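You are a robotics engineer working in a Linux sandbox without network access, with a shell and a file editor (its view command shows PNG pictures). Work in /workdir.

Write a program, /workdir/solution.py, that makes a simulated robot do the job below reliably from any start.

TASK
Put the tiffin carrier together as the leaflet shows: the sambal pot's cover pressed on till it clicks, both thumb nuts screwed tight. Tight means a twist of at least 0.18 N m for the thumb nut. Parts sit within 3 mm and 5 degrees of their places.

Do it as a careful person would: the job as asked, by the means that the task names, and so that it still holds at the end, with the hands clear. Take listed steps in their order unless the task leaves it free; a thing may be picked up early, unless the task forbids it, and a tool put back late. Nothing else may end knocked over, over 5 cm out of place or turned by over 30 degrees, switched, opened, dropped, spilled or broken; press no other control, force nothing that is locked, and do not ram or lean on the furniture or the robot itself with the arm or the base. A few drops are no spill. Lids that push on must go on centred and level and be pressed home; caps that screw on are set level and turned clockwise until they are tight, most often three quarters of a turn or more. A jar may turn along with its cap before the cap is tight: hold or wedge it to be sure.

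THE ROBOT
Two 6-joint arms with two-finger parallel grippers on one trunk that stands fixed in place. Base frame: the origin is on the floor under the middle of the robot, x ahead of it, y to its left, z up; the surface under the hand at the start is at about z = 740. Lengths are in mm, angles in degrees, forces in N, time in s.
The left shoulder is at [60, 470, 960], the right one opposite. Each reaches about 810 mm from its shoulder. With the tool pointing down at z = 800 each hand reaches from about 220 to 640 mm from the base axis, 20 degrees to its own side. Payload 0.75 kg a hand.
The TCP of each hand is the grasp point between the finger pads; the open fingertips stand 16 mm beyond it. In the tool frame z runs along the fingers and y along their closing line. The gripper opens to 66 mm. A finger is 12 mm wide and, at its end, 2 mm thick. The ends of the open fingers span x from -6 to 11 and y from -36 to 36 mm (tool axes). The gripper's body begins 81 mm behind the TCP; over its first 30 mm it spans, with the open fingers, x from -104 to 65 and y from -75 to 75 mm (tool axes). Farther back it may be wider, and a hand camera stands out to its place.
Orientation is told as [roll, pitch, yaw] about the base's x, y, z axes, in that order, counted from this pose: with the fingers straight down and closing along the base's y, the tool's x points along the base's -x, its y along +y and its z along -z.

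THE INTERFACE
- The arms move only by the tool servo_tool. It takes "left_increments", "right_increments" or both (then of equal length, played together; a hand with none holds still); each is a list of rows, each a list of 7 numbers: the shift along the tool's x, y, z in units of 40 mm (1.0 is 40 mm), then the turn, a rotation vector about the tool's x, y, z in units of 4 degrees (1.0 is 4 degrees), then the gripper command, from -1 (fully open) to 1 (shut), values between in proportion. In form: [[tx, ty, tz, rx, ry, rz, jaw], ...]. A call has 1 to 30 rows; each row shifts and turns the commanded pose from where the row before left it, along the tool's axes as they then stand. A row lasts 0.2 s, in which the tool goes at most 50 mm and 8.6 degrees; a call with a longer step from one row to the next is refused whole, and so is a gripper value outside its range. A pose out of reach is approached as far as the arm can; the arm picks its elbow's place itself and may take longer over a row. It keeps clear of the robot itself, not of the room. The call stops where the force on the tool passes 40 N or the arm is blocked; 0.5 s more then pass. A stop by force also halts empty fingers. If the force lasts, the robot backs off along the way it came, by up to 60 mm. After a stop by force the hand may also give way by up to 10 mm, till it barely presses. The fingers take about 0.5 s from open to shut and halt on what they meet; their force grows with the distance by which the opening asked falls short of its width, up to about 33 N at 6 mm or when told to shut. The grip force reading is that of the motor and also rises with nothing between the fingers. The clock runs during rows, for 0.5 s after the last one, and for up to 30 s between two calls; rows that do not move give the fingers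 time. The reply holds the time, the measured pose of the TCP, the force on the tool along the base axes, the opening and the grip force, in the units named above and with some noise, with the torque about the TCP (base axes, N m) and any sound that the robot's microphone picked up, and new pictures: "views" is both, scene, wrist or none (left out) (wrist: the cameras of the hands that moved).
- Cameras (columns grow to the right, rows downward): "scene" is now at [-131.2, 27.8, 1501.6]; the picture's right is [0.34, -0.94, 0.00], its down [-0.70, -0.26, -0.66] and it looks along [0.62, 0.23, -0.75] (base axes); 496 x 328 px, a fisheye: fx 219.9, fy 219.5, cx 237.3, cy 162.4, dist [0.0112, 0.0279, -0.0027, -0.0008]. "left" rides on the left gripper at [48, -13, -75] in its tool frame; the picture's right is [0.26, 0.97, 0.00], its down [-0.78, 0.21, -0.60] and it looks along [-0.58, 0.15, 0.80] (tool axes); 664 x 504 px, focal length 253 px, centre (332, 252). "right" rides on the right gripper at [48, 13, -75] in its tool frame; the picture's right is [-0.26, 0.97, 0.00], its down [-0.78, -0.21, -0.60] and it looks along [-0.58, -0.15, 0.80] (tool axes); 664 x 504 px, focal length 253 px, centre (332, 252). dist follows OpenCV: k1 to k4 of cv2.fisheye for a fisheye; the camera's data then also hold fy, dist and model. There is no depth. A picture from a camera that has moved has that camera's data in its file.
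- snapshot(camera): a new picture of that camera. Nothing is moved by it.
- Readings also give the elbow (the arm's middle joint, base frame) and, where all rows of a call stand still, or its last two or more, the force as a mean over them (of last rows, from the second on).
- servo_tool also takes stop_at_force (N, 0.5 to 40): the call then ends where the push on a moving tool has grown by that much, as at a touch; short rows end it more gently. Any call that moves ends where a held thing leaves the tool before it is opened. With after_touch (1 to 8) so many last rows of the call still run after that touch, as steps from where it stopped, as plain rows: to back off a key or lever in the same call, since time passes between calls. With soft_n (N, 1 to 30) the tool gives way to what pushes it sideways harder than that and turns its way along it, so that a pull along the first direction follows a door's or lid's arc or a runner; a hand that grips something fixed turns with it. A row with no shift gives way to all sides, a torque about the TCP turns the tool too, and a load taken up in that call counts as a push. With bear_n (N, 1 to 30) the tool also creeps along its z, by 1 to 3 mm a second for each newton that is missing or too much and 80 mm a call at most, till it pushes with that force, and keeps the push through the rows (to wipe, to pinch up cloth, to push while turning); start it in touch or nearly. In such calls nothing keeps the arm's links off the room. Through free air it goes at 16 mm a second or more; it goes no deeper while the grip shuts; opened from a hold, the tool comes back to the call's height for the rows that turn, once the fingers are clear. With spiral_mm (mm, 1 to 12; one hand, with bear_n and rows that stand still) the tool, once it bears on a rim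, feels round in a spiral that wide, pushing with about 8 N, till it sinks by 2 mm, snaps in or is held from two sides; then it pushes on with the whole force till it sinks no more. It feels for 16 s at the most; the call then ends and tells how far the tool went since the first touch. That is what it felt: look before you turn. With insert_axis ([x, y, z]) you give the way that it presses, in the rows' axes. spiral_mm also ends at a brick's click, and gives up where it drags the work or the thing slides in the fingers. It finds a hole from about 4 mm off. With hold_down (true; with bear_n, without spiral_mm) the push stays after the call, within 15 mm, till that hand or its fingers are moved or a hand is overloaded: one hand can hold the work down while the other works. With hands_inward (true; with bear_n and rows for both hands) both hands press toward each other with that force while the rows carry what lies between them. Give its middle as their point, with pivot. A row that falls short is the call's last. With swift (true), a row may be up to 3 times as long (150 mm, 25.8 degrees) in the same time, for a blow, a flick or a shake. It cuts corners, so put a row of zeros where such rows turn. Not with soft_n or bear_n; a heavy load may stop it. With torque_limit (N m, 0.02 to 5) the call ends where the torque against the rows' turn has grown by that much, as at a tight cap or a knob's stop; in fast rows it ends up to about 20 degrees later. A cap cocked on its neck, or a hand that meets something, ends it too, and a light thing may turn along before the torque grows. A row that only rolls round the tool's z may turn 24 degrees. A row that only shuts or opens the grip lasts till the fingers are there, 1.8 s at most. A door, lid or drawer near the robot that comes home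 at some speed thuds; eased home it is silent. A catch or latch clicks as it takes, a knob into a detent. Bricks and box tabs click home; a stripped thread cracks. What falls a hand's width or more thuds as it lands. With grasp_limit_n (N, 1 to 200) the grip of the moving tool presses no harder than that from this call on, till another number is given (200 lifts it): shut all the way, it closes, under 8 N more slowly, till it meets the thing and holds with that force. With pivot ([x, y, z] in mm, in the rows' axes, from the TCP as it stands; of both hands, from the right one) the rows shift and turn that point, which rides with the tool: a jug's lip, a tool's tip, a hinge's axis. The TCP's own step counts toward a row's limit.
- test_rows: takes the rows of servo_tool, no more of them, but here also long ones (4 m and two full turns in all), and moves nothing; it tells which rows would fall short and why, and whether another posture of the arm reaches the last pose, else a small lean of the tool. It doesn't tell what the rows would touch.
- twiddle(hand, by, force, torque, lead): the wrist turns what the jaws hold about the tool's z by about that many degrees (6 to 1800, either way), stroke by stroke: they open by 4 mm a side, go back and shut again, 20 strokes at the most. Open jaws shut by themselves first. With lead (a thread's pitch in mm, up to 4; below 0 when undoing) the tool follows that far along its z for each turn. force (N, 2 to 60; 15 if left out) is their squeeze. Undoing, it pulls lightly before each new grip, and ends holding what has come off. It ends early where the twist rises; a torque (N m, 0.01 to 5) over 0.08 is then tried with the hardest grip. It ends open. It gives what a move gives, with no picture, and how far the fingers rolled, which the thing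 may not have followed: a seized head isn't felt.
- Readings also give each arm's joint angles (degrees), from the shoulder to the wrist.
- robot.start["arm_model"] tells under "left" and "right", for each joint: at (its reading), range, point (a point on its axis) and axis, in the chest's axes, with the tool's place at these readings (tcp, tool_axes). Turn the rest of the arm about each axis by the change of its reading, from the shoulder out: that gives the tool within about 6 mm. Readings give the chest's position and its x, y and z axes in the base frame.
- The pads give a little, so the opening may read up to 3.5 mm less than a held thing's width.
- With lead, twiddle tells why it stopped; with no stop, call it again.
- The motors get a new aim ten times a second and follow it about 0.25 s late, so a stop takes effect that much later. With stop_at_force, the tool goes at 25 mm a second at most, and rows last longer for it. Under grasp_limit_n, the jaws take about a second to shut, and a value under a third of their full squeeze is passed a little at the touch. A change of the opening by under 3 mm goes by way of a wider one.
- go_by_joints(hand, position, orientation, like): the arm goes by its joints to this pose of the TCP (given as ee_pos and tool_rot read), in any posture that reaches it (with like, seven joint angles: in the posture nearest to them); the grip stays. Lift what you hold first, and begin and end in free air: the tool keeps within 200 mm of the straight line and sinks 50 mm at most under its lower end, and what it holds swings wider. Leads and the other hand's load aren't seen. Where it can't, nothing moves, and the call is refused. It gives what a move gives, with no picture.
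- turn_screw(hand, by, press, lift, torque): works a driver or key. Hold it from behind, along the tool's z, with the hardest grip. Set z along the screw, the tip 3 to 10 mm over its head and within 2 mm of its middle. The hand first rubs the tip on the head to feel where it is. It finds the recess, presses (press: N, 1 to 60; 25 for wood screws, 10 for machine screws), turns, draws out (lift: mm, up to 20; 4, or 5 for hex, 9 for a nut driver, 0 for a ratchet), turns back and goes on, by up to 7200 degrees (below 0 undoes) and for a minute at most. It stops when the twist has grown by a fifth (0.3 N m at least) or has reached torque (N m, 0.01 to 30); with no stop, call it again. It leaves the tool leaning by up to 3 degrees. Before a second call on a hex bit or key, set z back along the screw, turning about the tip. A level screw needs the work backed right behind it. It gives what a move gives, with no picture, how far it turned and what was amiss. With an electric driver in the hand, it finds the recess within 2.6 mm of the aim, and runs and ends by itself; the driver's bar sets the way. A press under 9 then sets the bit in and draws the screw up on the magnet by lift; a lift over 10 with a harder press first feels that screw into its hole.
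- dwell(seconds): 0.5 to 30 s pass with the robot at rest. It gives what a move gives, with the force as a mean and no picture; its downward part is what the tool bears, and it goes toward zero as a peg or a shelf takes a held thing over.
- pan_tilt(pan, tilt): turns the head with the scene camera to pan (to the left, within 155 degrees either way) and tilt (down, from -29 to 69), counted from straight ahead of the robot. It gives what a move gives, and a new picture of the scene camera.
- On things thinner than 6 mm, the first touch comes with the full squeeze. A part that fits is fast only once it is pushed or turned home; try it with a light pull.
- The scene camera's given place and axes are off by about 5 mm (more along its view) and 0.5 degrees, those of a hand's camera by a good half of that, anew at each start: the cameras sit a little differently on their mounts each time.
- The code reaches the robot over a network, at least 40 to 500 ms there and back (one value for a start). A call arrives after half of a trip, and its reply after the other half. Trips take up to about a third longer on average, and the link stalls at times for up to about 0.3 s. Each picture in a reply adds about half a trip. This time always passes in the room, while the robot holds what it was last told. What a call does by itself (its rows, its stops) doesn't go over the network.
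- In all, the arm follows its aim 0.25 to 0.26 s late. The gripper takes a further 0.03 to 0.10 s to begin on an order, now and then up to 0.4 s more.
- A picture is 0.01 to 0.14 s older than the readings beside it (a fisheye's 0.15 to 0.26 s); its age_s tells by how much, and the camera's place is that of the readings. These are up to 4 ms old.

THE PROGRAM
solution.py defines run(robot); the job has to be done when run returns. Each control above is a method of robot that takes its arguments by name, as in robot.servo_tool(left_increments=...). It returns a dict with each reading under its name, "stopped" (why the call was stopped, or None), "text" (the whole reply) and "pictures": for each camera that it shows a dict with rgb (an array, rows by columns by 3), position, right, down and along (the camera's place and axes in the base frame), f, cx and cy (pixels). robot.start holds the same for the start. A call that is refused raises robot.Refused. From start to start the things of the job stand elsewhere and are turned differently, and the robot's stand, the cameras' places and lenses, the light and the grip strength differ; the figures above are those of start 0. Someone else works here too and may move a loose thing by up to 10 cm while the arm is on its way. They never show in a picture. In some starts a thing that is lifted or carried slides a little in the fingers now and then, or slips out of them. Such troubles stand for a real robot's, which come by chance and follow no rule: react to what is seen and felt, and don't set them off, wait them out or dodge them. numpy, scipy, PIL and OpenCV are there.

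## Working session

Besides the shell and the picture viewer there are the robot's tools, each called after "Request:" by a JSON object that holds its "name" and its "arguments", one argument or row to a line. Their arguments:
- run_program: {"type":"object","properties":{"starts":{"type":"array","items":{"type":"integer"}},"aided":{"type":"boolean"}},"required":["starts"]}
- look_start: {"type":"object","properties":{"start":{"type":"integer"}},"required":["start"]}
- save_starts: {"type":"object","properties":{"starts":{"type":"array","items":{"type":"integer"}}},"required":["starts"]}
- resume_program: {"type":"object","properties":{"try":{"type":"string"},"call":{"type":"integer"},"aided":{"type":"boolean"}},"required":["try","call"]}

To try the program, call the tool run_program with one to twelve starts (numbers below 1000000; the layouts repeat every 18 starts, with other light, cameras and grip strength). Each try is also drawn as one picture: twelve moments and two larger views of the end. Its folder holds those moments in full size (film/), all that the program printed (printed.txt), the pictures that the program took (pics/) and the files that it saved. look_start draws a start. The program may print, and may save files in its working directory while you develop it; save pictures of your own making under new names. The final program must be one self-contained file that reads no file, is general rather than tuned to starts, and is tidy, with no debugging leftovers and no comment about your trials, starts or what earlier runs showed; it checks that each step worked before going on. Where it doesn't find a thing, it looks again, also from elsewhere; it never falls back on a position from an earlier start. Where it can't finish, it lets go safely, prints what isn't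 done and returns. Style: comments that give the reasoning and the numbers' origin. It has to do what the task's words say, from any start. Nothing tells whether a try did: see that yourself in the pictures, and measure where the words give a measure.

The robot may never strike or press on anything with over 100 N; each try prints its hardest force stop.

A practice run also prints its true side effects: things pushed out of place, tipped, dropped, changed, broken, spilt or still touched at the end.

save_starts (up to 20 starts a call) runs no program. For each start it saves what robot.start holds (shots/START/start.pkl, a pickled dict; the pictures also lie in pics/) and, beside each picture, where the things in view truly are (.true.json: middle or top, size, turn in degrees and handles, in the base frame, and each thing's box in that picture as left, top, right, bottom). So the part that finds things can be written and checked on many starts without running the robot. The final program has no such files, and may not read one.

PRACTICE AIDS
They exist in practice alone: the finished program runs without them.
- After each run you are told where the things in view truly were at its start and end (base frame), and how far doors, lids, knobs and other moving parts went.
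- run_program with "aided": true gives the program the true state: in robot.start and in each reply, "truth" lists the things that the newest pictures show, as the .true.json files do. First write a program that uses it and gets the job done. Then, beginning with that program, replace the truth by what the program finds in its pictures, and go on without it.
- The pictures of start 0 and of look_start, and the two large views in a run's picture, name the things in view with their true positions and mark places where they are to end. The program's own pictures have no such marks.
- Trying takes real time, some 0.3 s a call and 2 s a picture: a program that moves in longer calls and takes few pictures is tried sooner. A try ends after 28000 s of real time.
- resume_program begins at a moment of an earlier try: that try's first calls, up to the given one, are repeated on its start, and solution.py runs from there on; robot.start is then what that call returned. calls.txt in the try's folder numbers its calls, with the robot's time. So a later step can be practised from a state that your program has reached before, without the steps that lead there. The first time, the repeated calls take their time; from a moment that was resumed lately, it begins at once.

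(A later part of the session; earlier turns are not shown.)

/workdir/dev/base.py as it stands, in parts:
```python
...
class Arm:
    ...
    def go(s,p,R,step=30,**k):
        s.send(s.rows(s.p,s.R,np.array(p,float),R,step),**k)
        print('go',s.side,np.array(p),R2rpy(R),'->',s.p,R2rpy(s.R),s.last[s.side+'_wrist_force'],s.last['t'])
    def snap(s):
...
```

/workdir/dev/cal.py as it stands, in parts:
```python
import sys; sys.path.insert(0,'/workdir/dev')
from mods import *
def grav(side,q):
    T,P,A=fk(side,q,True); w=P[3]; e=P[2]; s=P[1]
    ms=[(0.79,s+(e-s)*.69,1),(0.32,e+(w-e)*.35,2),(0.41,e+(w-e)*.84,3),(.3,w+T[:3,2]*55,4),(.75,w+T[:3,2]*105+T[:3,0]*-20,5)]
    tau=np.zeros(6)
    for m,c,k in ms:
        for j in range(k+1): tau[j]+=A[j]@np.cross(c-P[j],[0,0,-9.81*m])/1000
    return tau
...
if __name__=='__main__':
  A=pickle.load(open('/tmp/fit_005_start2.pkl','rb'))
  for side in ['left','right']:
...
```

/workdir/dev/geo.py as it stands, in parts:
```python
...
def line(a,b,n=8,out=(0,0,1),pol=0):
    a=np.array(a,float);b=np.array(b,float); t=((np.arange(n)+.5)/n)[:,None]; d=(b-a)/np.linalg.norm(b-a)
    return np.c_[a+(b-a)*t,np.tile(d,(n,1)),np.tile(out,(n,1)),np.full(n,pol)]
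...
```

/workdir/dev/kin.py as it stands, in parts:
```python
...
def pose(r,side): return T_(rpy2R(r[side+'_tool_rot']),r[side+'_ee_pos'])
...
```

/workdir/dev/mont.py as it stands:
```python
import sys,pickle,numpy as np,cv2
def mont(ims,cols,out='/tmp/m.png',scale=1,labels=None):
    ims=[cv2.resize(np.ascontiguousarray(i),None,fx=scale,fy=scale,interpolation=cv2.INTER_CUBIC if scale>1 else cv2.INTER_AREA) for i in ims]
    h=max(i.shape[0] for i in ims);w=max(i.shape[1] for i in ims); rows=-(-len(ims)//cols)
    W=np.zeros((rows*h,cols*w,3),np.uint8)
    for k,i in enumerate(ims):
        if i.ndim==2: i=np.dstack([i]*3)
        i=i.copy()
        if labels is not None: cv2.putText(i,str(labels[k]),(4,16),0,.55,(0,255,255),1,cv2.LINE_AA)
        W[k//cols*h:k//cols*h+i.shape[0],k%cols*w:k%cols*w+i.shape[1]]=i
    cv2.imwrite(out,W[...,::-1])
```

View /tmp/m.png

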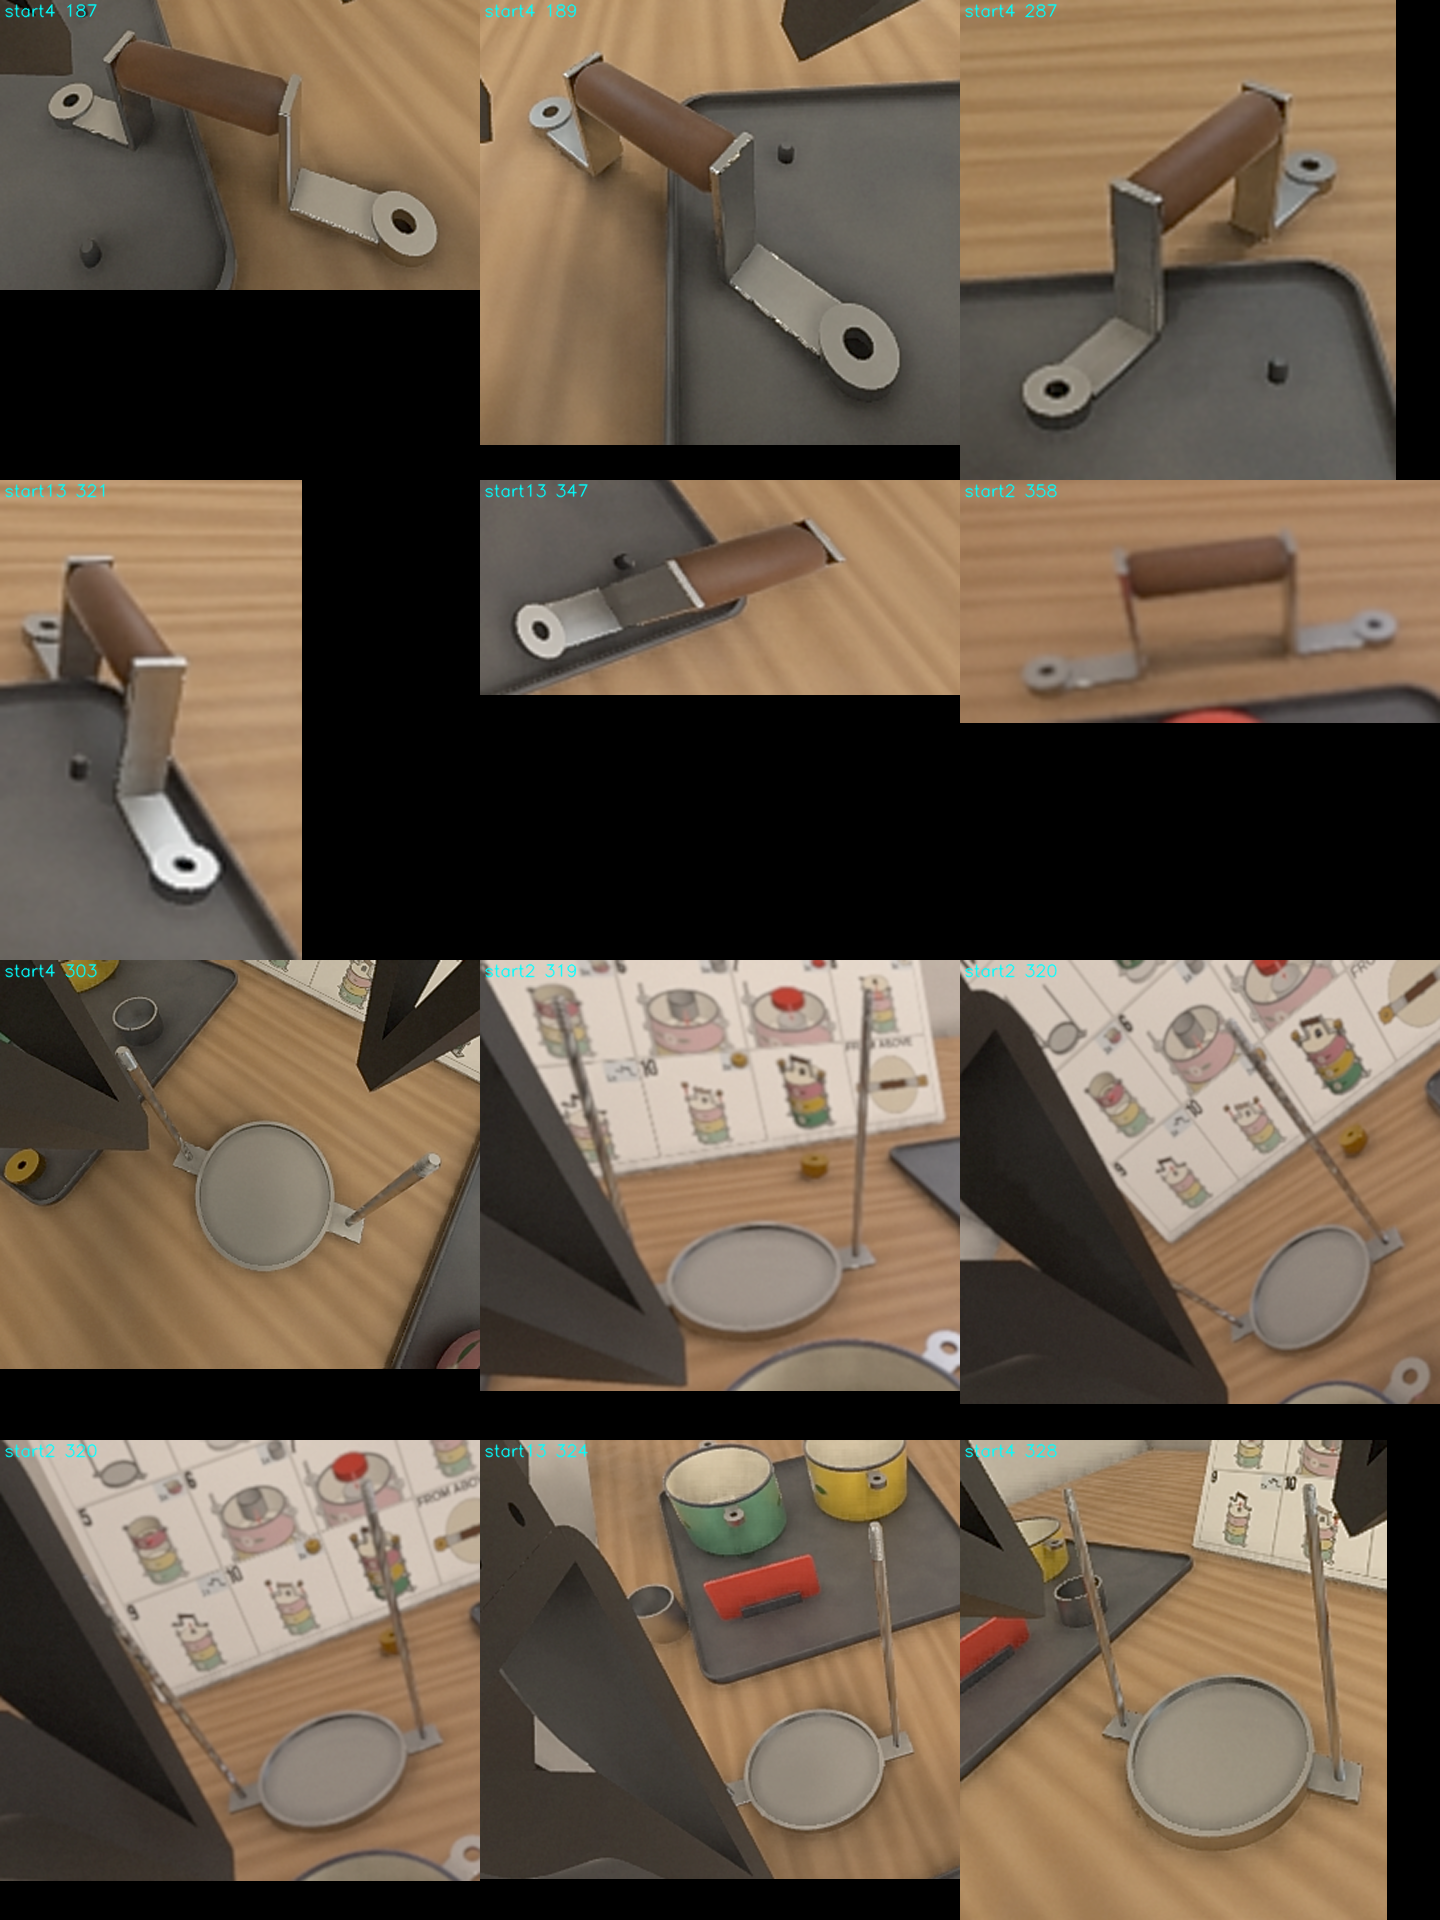

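```bash
cd /workdir; cat > /tmp/l1.py <<'E'
import sys; sys.path.insert(0,'/workdir/dev')
from cal import *
import matplotlib; matplotlib.use('Agg'); import matplotlib.pyplot as plt
fig,ax=plt.subplots(4,6,figsize=(18,11))
row=0
for run in ['005_start2','005_start13']:
    L=pickle.load(open(f'runs/{run}/log.pkl','rb'))['log']
    for side in ['left','right']:
        lg_=L[side]; Q=np.array([ik(side,pose(r,side)) for c,r in lg_]); tau=[];G=[]
        for (c,r),q in zip(lg_,Q):
            T,P,A=fk(side,q,True); F=np.array(r[side+'_wrist_force']); M=np.array(r[side+'_ft_torque'])
            tau.append([A[j]@(M+np.cross(T[:3,3]-P[j],F)/1000) for j in range(6)]); G.append(grav(side,q))
        tau=np.array(tau);G=np.array(G)
        def lag(x): 
            c0=lg_[0][0][:3,3]; E=T_(np.eye(3),c0)@se3(x[:6])@T_(np.eye(3),-c0)
            return np.array([ik(side,E@c) for c,r in lg_])-Q
        def res(x): return np.r_[((lag(x)-x[6:12]*tau-x[12:18]*G)).ravel(),x[6:]*.01]
        s=least_squares(res,np.zeros(18),loss='soft_l1',f_scale=.1,x_scale=[1]*3+[.01]*3+[1]*12); x=s.x
        print(run,side,'E',x[:3],np.degrees(x[3:6]),'deg/Nm',x[6:12],'sag',x[12:18],'rms',s.fun[:-12].reshape(-1,6).std(0))
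        l=lag(x)-x[12:18]*G
        for j in range(6): ax[row,j].plot(tau[:,j],l[:,j],'.-',lw=.3); ax[row,j].grid()
        row+=1
plt.tight_layout(); plt.savefig('/tmp/m.png',dpi=75)
E
python3 /tmp/l1.py
```

```text
Traceback (most recent call last):
  File "/tmp/l1.py", line 3, in <module>
    import matplotlib; matplotlib.use('Agg'); import matplotlib.pyplot as plt
    ^^^^^^^^^^^^^^^^^
ModuleNotFoundError: No module named 'matplotlib'
```

View /tmp/m.png

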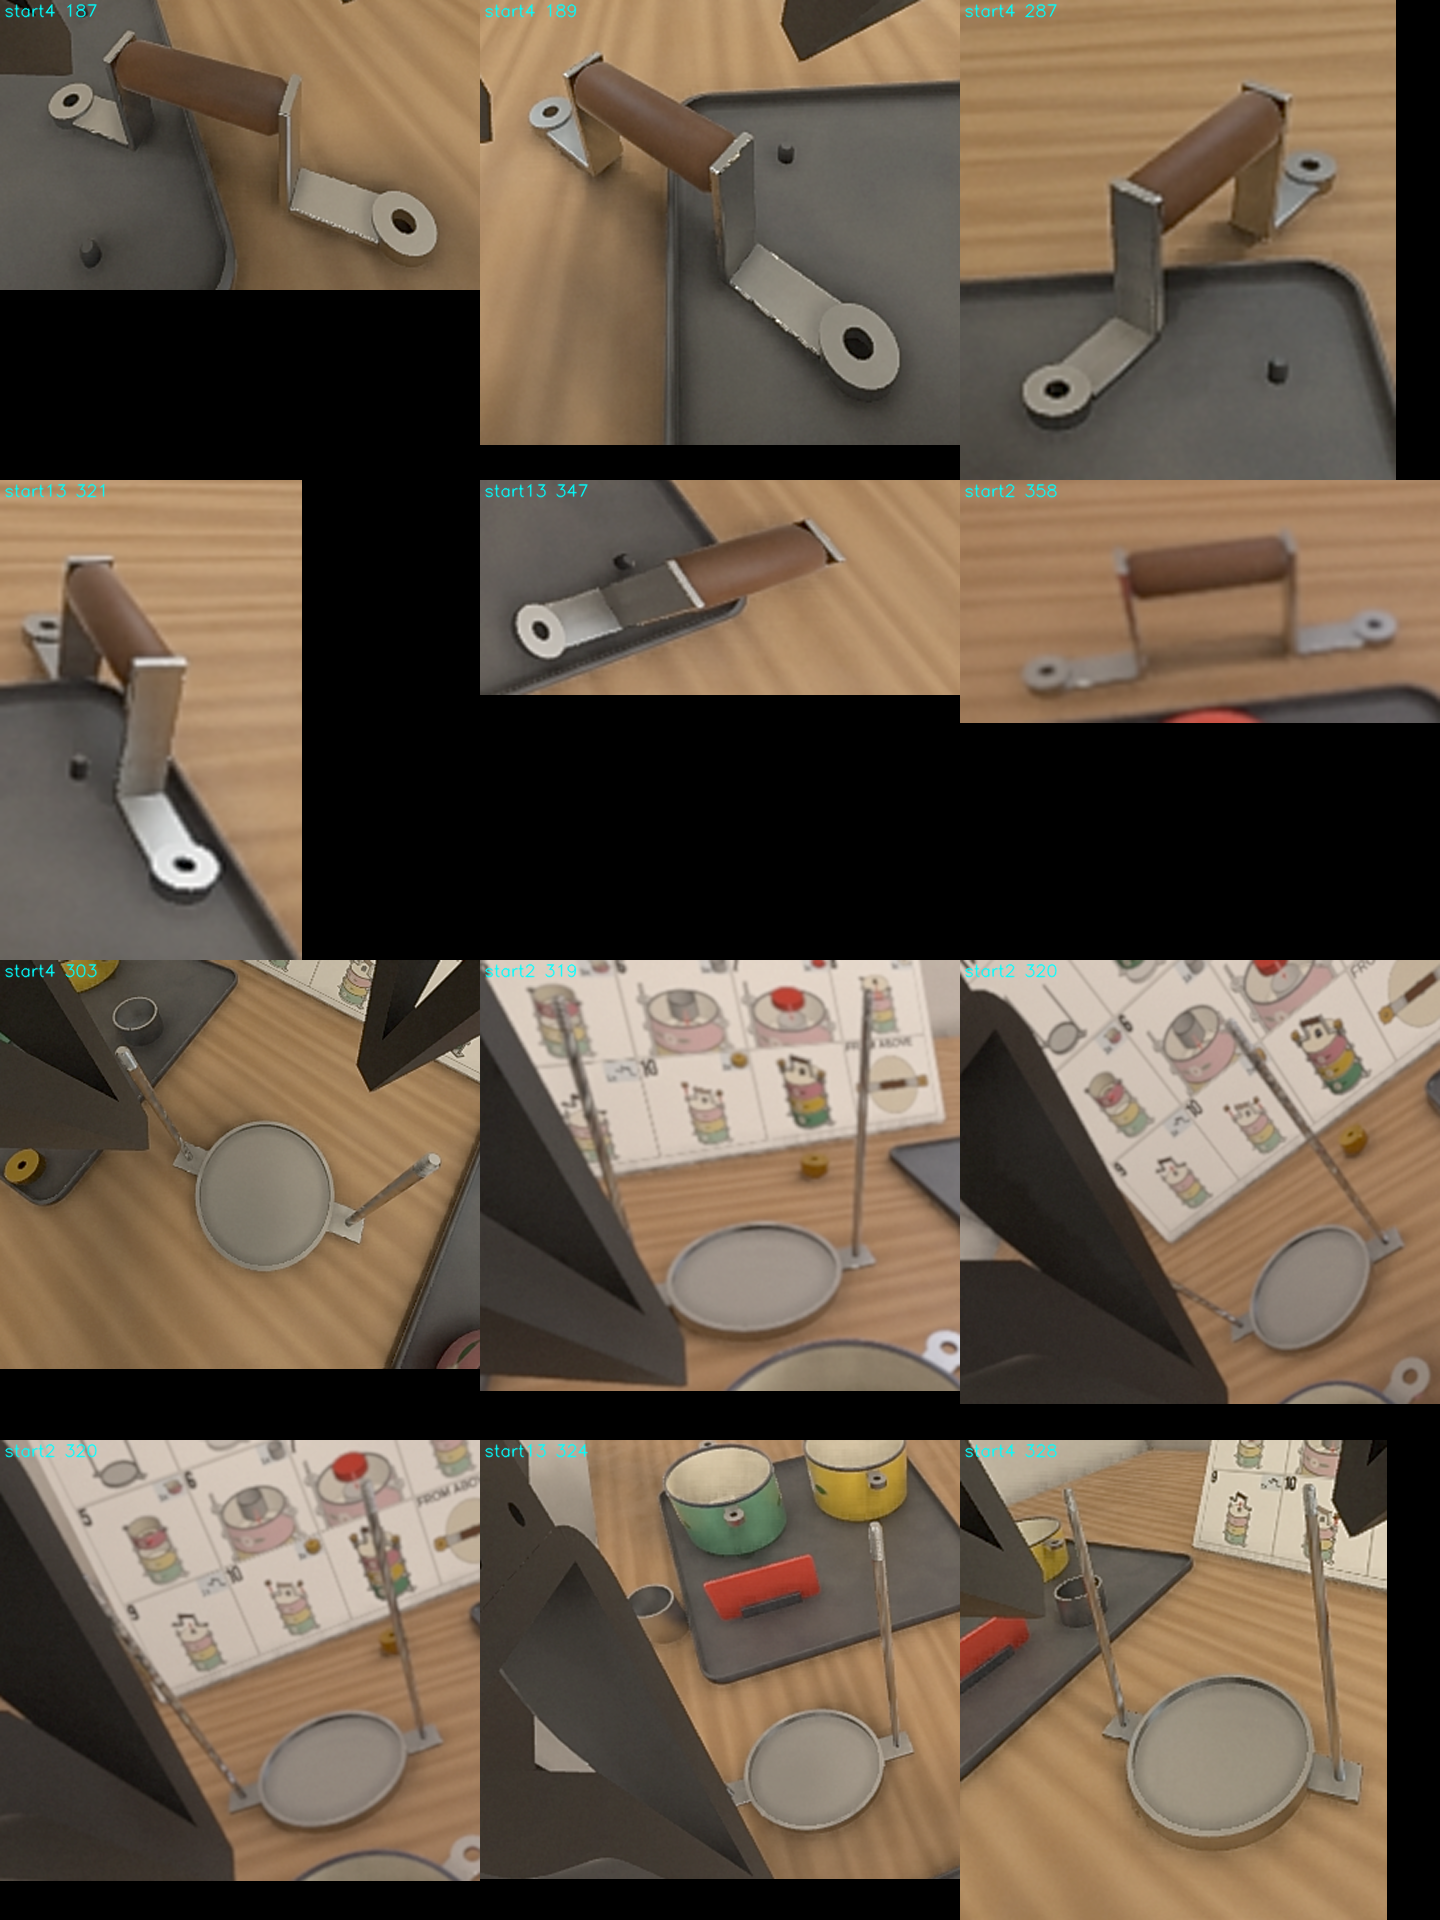

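```bash
cd /workdir; cat >> dev/mont.py <<'E'
def plot(x,y,size=(240,200),lines=True,title=''):
    x=np.asarray(x,float);Y=np.asarray(y,float).reshape(len(x),-1); im=np.full((size[1],size[0],3),255,np.uint8)
    lo=np.array([x.min(),Y.min()]);hi=np.array([x.max(),Y.max()]); f=lambda p:((np.array(p)-lo)/(hi-lo+1e-9)*[size[0]-20,-(size[1]-40)]+[10,size[1]-18]).astype(np.int32)
    z=f([0,0]); cv2.line(im,(int(z[0]),0),(int(z[0]),size[1]),(200,200,200)); cv2.line(im,(0,int(z[1])),(size[0],int(z[1])),(200,200,200))
    for k,c in zip(range(Y.shape[1]),[(200,0,0),(0,150,0),(0,0,220),(200,150,0),(150,0,150),(0,150,150)]):
        P=f(np.c_[x,Y[:,k]])
        if lines: cv2.polylines(im,[P],False,tuple(int(v*.4+150) for v in c),1,cv2.LINE_AA)
        for p in P: cv2.circle(im,(int(p[0]),int(p[1])),1,c,-1)
    cv2.putText(im,'%s y %.2f..%.2f'%(title,lo[1],hi[1]),(3,12),0,.4,(0,0,0),1,cv2.LINE_AA); cv2.putText(im,'x %.2f..%.2f'%(lo[0],hi[0]),(3,size[1]-4),0,.4,(0,0,0),1,cv2.LINE_AA); cv2.rectangle(im,(0,0),(size[0]-1,size[1]-1),(0,0,0))
    return im
E
sed -i 's/^import matplotlib.*/from mont import plot; ims=[]/; /^fig,ax/d; s/ax\[row,j\].plot.*/ims.append(plot(tau[:,j],l[:,j]))/; s/^plt.tight.*/mont(ims,6)/' /tmp/l1.py; python3 /tmp/l1.py
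```

```text
005_start2 left E [-0.08 -0.56  3.81] [-1.07 -0.72 -0.05] deg/Nm [-0.38 -0.16 -0.2  -0.04  0.06 -2.9 ] sag [-0.   -0.04 -0.13 -0.75 -0.36 -1.55] rms [0.18 0.45 0.25 0.14 0.18 0.22]
005_start2 right E [0.01 0.47 3.28] [ 0.74 -0.31  0.09] deg/Nm [-0.15 -0.16 -0.19  0.01  0.04 -2.38] sag [ 0.   -0.11 -0.01  0.26 -0.95 -4.34] rms [0.18 0.42 0.29 0.17 0.17 0.13]
005_start13 left E [ 0.93 -0.45  3.58] [-0.85 -0.77 -0.04] deg/Nm [-0.39 -0.21 -0.22 -0.01  0.04 -3.13] sag [ 0.   -0.04 -0.14 -0.82 -0.16 -0.74] rms [0.22 0.43 0.21 0.12 0.17 0.17]
005_start13 right E [ 1.26 -0.01  2.86] [ 0.94 -0.54 -0.  ] deg/Nm [-0.51 -0.21 -0.17 -0.01  0.02 -3.09] sag [ 0.   -0.05 -0.12 -0.37 -0.2  -0.56] rms [0.19 0.4  0.19 0.1  0.15 0.16]
```

View /tmp/m.png

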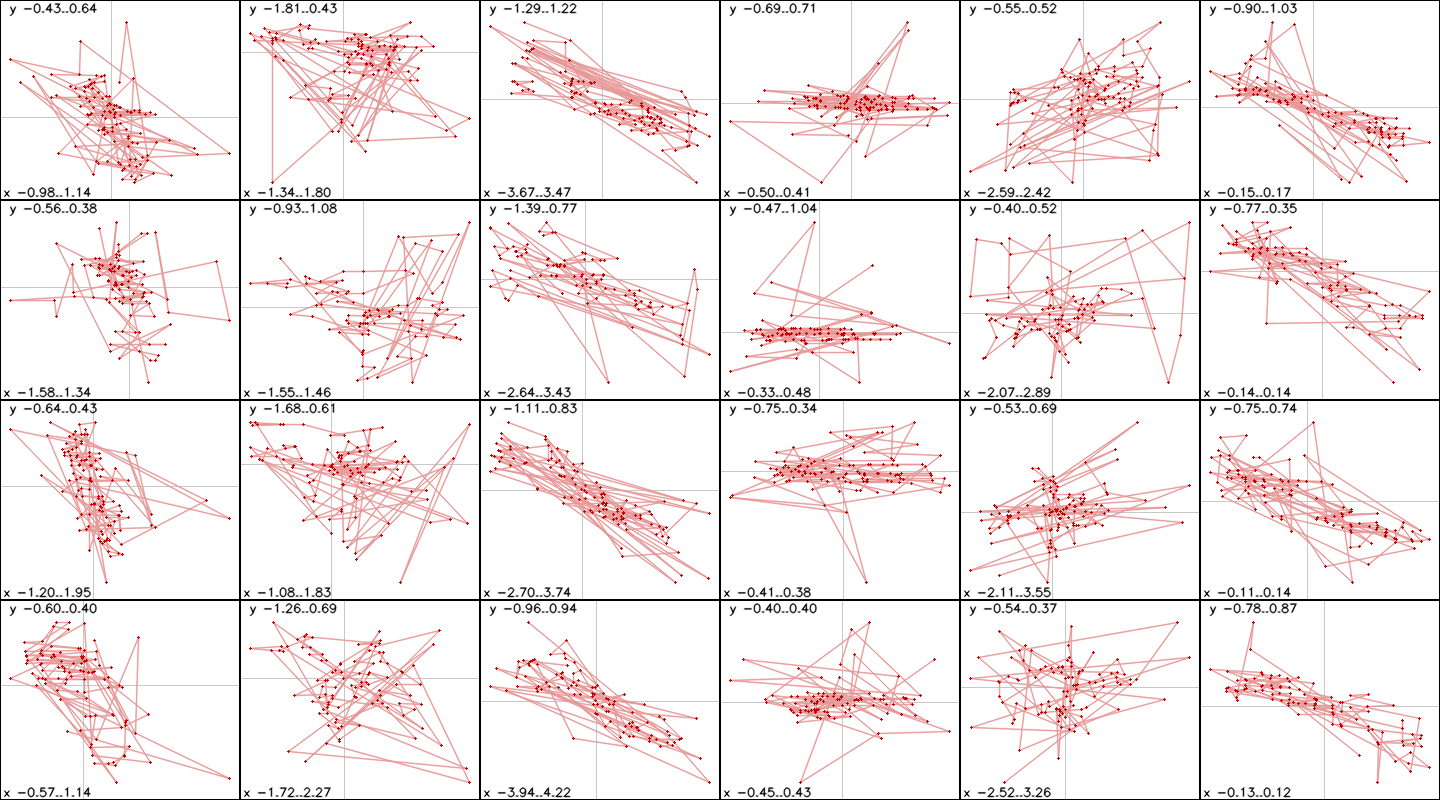

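```bash
cd /workdir; cat > /tmp/l2.py <<'E'
import sys; sys.path.insert(0,'/workdir/dev')
from cal import *
from mont import plot; ims=[]
for run in ['005_start2','005_start13']:
    L=pickle.load(open(f'runs/{run}/log.pkl','rb'))['log']
    for side in ['left','right']:
        lg_=L[side]; Q=np.array([ik(side,pose(r,side)) for c,r in lg_]); G=np.array([grav(side,q) for q in Q])
        t=np.array([r['t'] for c,r in lg_])
        def cm(x): 
            c0=lg_[0][0][:3,3]; E=T_(np.eye(3),c0)@se3(x[:6])@T_(np.eye(3),-c0)
            return np.array([ik(side,E@c) for c,r in lg_])
        dQ=np.diff(Q,axis=0,prepend=Q[:1]); S=np.sign(dQ)*(np.abs(dQ)>.5)
        def res(x): return np.r_[((cm(x)-Q-x[6:12]*S-x[12:18]*G)*np.abs(S)).ravel(),x[6:]*.05]
        s=least_squares(res,np.zeros(18),loss='soft_l1',f_scale=.1,x_scale=[1]*3+[.01]*3+[1]*12); x=s.x
        print(run,side,'E',x[:3],np.degrees(x[3:6]),'band',x[6:12],'sag',x[12:18],'rms',np.sqrt((s.fun[:-12].reshape(-1,6)**2).sum(0)/np.abs(S).sum(0)))
        l=cm(x)-Q-x[12:18]*G
        for j in range(6): ims.append(plot(np.sign(dQ[:,j])*np.log10(1+np.abs(dQ[:,j])/.05),l[:,j],lines=False))
        if run=='005_start2' and side=='left':
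            k=[i for i in range(len(Q)) if np.abs(dQ[i]).max()<1.5]
            for i in k[:60]: print(i,'%.1f'%t[i],'dq',dQ[i],'lag',l[i])
mont(ims,6)
E
python3 /tmp/l2.py
```

```text
005_start2 left E [-0.4  -0.12  4.66] [-1.01 -0.77 -0.15] band [0.27 0.64 0.5  0.08 0.09 0.42] sag [-0.   -0.14 -0.08 -0.66 -0.48 -3.62] rms [0.11 0.19 0.29 0.23 0.23 0.25]
0 2.0 dq [0. 0. 0. 0. 0. 0.] lag [ 0.23 -0.79  0.96 -0.19 -0.15  0.59]
33 95.8 dq [ 0.05  0.02  0.1  -0.07 -0.21  0.08] lag [ 0.02  0.64  0.11  0.09  0.28 -0.26]
34 96.7 dq [-0.04  0.03 -0.01  0.06  0.07 -0.07] lag [ 0.06  0.61  0.12  0.02  0.21 -0.19]
35 97.5 dq [-0.    0.    0.04 -0.   -0.04 -0.  ] lag [ 0.06  0.61  0.08  0.02  0.25 -0.19]
36 98.4 dq [-0.   -0.01  0.03 -0.   -0.02 -0.  ] lag [ 0.06  0.62  0.05  0.02  0.27 -0.19]
37 99.2 dq [-0.    0.02  0.06 -0.   -0.08 -0.  ] lag [ 0.12  0.83 -0.34  0.03  0.45 -0.13]
38 100.1 dq [-0.03  0.06 -0.06  0.06  0.08 -0.06] lag [ 0.15  0.78 -0.28 -0.04  0.36 -0.07]
39 101.2 dq [ 0.01  0.33  0.04 -0.07 -0.09  0.05] lag [ 0.2   0.7  -0.66  0.03  0.54 -0.07]
40 102.0 dq [-0.03  0.06 -0.09  0.06  0.11 -0.06] lag [ 0.22  0.63 -0.57 -0.03  0.43 -0.01]
41 103.2 dq [ 0.05  0.21  0.02 -0.07  0.05  0.08] lag [ 0.23  0.67 -0.93  0.04  0.48 -0.04]
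42 104.0 dq [-0.03  0.04 -0.08  0.06  0.12 -0.06] lag [ 0.26  0.63 -0.86 -0.02  0.36  0.02]
43 105.1 dq [ 0.04 -0.03  0.02 -0.06 -0.07 -0.03] lag [ 0.17  0.42 -0.53  0.04  0.33 -0.  ]
44 106.0 dq [ 0.    0.01 -0.03  0.    0.02  0.  ] lag [ 0.16  0.41 -0.5   0.04  0.31 -0.01]
45 107.0 dq [ 0.02 -0.    0.01 -0.   -0.    0.02] lag [ 0.1   0.17 -0.17  0.04  0.22 -0.07]
46 107.9 dq [0. 0. 0. 0. 0. 0.] lag [ 0.1   0.17 -0.17  0.04  0.22 -0.07]
47 109.0 dq [ 0.02 -0.05  0.27 -0.04 -0.08  0.04] lag [ 0.03 -0.02 -0.11  0.08  0.2  -0.16]
48 109.8 dq [-0.02  0.04 -0.03  0.06  0.08 -0.05] lag [ 0.04 -0.06 -0.08  0.02  0.13 -0.11]
49 110.9 dq [ 0.05 -0.07  0.18 -0.1  -0.06  0.1 ] lag [-0.06 -0.24  0.07  0.11  0.09 -0.27]
50 111.8 dq [-0.01 -0.03  0.04 -0.   -0.01 -0.01] lag [-0.05 -0.2   0.03  0.11  0.11 -0.26]
51 112.9 dq [-0.04 -0.24  0.28  0.1  -0.1  -0.09] lag [-0.07 -0.21  0.08  0.02  0.12 -0.22]
52 113.7 dq [-0.02  0.   -0.01 -0.    0.   -0.02] lag [-0.05 -0.21  0.08  0.02  0.11 -0.21]
53 114.8 dq [-0.02 -0.3   0.45 -0.   -0.16 -0.02] lag [-0.08 -0.17 -0.04  0.02  0.18 -0.24]
54 115.7 dq [-0.   -0.02  0.02 -0.   -0.01 -0.  ] lag [-0.08 -0.15 -0.06  0.02  0.19 -0.24]
55 116.8 dq [-0.01 -0.03  0.04 -0.   -0.01 -0.01] lag [-0.02  0.12 -0.44  0.02  0.29 -0.18]
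56 117.6 dq [ 0.    0.02 -0.02  0.    0.01  0.  ] lag [-0.02  0.11 -0.42  0.02  0.28 -0.18]
57 118.7 dq [-0.02 -0.01 -0.01  0.    0.02 -0.02] lag [ 0.05  0.35 -0.73  0.02  0.36 -0.11]
58 119.6 dq [ 0.01  0.02 -0.05  0.    0.03  0.01] lag [ 0.04  0.33 -0.68  0.02  0.32 -0.12]
59 120.7 dq [ 0.03 -0.1  -0.02 -0.06  0.03  0.07] lag [ 0.06  0.68 -1.    0.08  0.38 -0.13]
60 121.5 dq [-0.01  0.02 -0.07  0.    0.05 -0.01] lag [ 0.07  0.66 -0.93  0.08  0.33 -0.12]
61 122.6 dq [-0.01  0.09 -0.15  0.    0.06 -0.01] lag [ 0.31  0.52 -0.7   0.07  0.25  0.13]
62 123.5 dq [ 0.01  0.02 -0.05  0.    0.03  0.01] lag [ 0.31  0.49 -0.65  0.07  0.22  0.12]
63 124.5 dq [ 0.24 -0.03  0.   -0.06 -0.05  0.07] lag [ 0.3   0.48 -0.58  0.13  0.26  0.29]
64 125.4 dq [ 0.07  0.01 -0.03  0.    0.03  0.07] lag [ 0.23  0.47 -0.54  0.13  0.23  0.22]
65 126.5 dq [ 0.25 -0.01 -0.03  0.    0.04  0.15] lag [ 0.22  0.43 -0.44  0.13  0.17  0.31]
66 127.3 dq [ 0.02  0.01 -0.02  0.    0.    0.02] lag [ 0.2   0.42 -0.42  0.13  0.16  0.29]
67 128.4 dq [ 0.    0.01 -0.03  0.    0.02  0.  ] lag [-0.04  0.46 -0.46  0.13  0.16  0.05]
68 129.3 dq [ 0.   -0.01 -0.01  0.    0.02 -0.  ] lag [-0.04  0.47 -0.46  0.13  0.14  0.05]
69 130.4 dq [ 0.   -0.01 -0.01  0.    0.02 -0.  ] lag [-0.28  0.53 -0.52  0.14  0.14 -0.19]
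70 131.2 dq [-0.01  0.01 -0.04  0.    0.03 -0.01] lag [-0.26  0.52 -0.49  0.14  0.11 -0.18]
71 132.3 dq [-0.09  0.02 -0.07  0.    0.05  0.01] lag [-0.41  0.55 -0.49  0.14  0.08 -0.42]
72 133.2 dq [-0.06 -0.01  0.02  0.1  -0.06 -0.11] lag [-0.35  0.57 -0.51  0.04  0.14 -0.31]
73 134.3 dq [-0.26  0.02 -0.08  0.    0.05 -0.26] lag [-0.33  0.6  -0.51  0.05  0.12 -0.3 ]
74 135.1 dq [-0.01  0.01 -0.04  0.    0.03 -0.01] lag [-0.31  0.59 -0.47  0.05  0.09 -0.28]
75 136.2 dq [-0.27  0.04  0.05 -0.   -0.1  -0.16] lag [-0.28  0.6  -0.6   0.05  0.21 -0.36]
76 137.1 dq [ 0.02 -0.02  0.01 -0.06 -0.07  0.05] lag [-0.3   0.62 -0.61  0.11  0.28 -0.41]
77 138.2 dq [-0.15 -0.01 -0.01  0.    0.02 -0.25] lag [-0.39  0.68 -0.68  0.12  0.29 -0.4 ]
78 139.0 dq [0. 0. 0. 0. 0. 0.] lag [-0.39  0.68 -0.68  0.12  0.29 -0.4 ]
79 140.1 dq [-0.01  0.01 -0.04  0.    0.03  0.09] lag [-0.14  0.62 -0.57  0.11  0.24 -0.25]
80 140.9 dq [-0.01  0.03 -0.06  0.    0.03 -0.01] lag [-0.14  0.59 -0.51  0.11  0.21 -0.24]
81 142.0 dq [-0.01  0.02 -0.03  0.    0.01 -0.01] lag [ 0.11  0.52 -0.4   0.11  0.18  0.01]
82 142.9 dq [ 0.    0.01 -0.03  0.    0.02  0.  ] lag [ 0.11  0.51 -0.37  0.11  0.15  0.01]
83 144.0 dq [ 0.06  0.05 -0.04 -0.   -0.01 -0.04] lag [ 0.28  0.41 -0.25  0.1   0.14  0.29]
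84 144.8 dq [ 0.02  0.   -0.03  0.    0.02  0.02] lag [ 0.26  0.41 -0.22  0.1   0.11  0.27]
85 145.9 dq [ 0.   -0.03  0.04  0.06  0.07 -0.03] lag [ 0.27  0.29 -0.39  0.04  0.31  0.3 ]
86 146.8 dq [ 0.02  0.01 -0.02  0.    0.    0.02] lag [ 0.25  0.28 -0.38  0.04  0.31  0.28]
87 147.9 dq [ 0.1  -0.03 -0.   -0.11  0.45  0.14] lag [ 0.15  0.17 -0.51  0.15  0.13  0.13]
88 148.7 dq [-0.04 -0.01 -0.01  0.1  -0.03 -0.09] lag [ 0.19  0.17 -0.5   0.05  0.17  0.22]
89 149.8 dq [ 0.04 -0.01 -0.03 -0.04  0.18 -0.05] lag [ 0.16  0.04 -0.6   0.09  0.27  0.26]
90 150.7 dq [ 0.   -0.01 -0.01  0.    0.02 -0.  ] lag [ 0.16  0.05 -0.59  0.09  0.25  0.26]
91 151.8 dq [ 0.03  0.04 -0.07  0.04 -0.1   0.01] lag [ 0.13  0.16 -0.39  0.05  0.08  0.26]
005_start2 right E [-0.62 -0.16  5.32] [ 0.89 -0.72  0.07] band [0.2  0.61 0.34 0.1  0.04 0.23] sag [ 0.   -0.14 -0.06 -0.5   0.11 -2.45] rms [0.16 0.24 0.4  0.21 0.24 0.18]
005_start13 left E [ 0.41 -0.28  4.44] [-0.91 -0.87  0.01] band [0.28 0.63 0.51 0.17 0.15 0.31] sag [ 0.   -0.12 -0.13 -0.49 -0.08  0.98] rms [0.14 0.25 0.24 0.16 0.19 0.21]
005_start13 right E [ 0.12 -0.26  5.77] [ 1.23 -0.97  0.1 ] band [0.28 0.6  0.36 0.19 0.02 0.33] sag [ 0.   -0.15 -0.11 -0.21 -0.04 -0.81] rms [0.15 0.19 0.21 0.08 0.22 0.22]
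```

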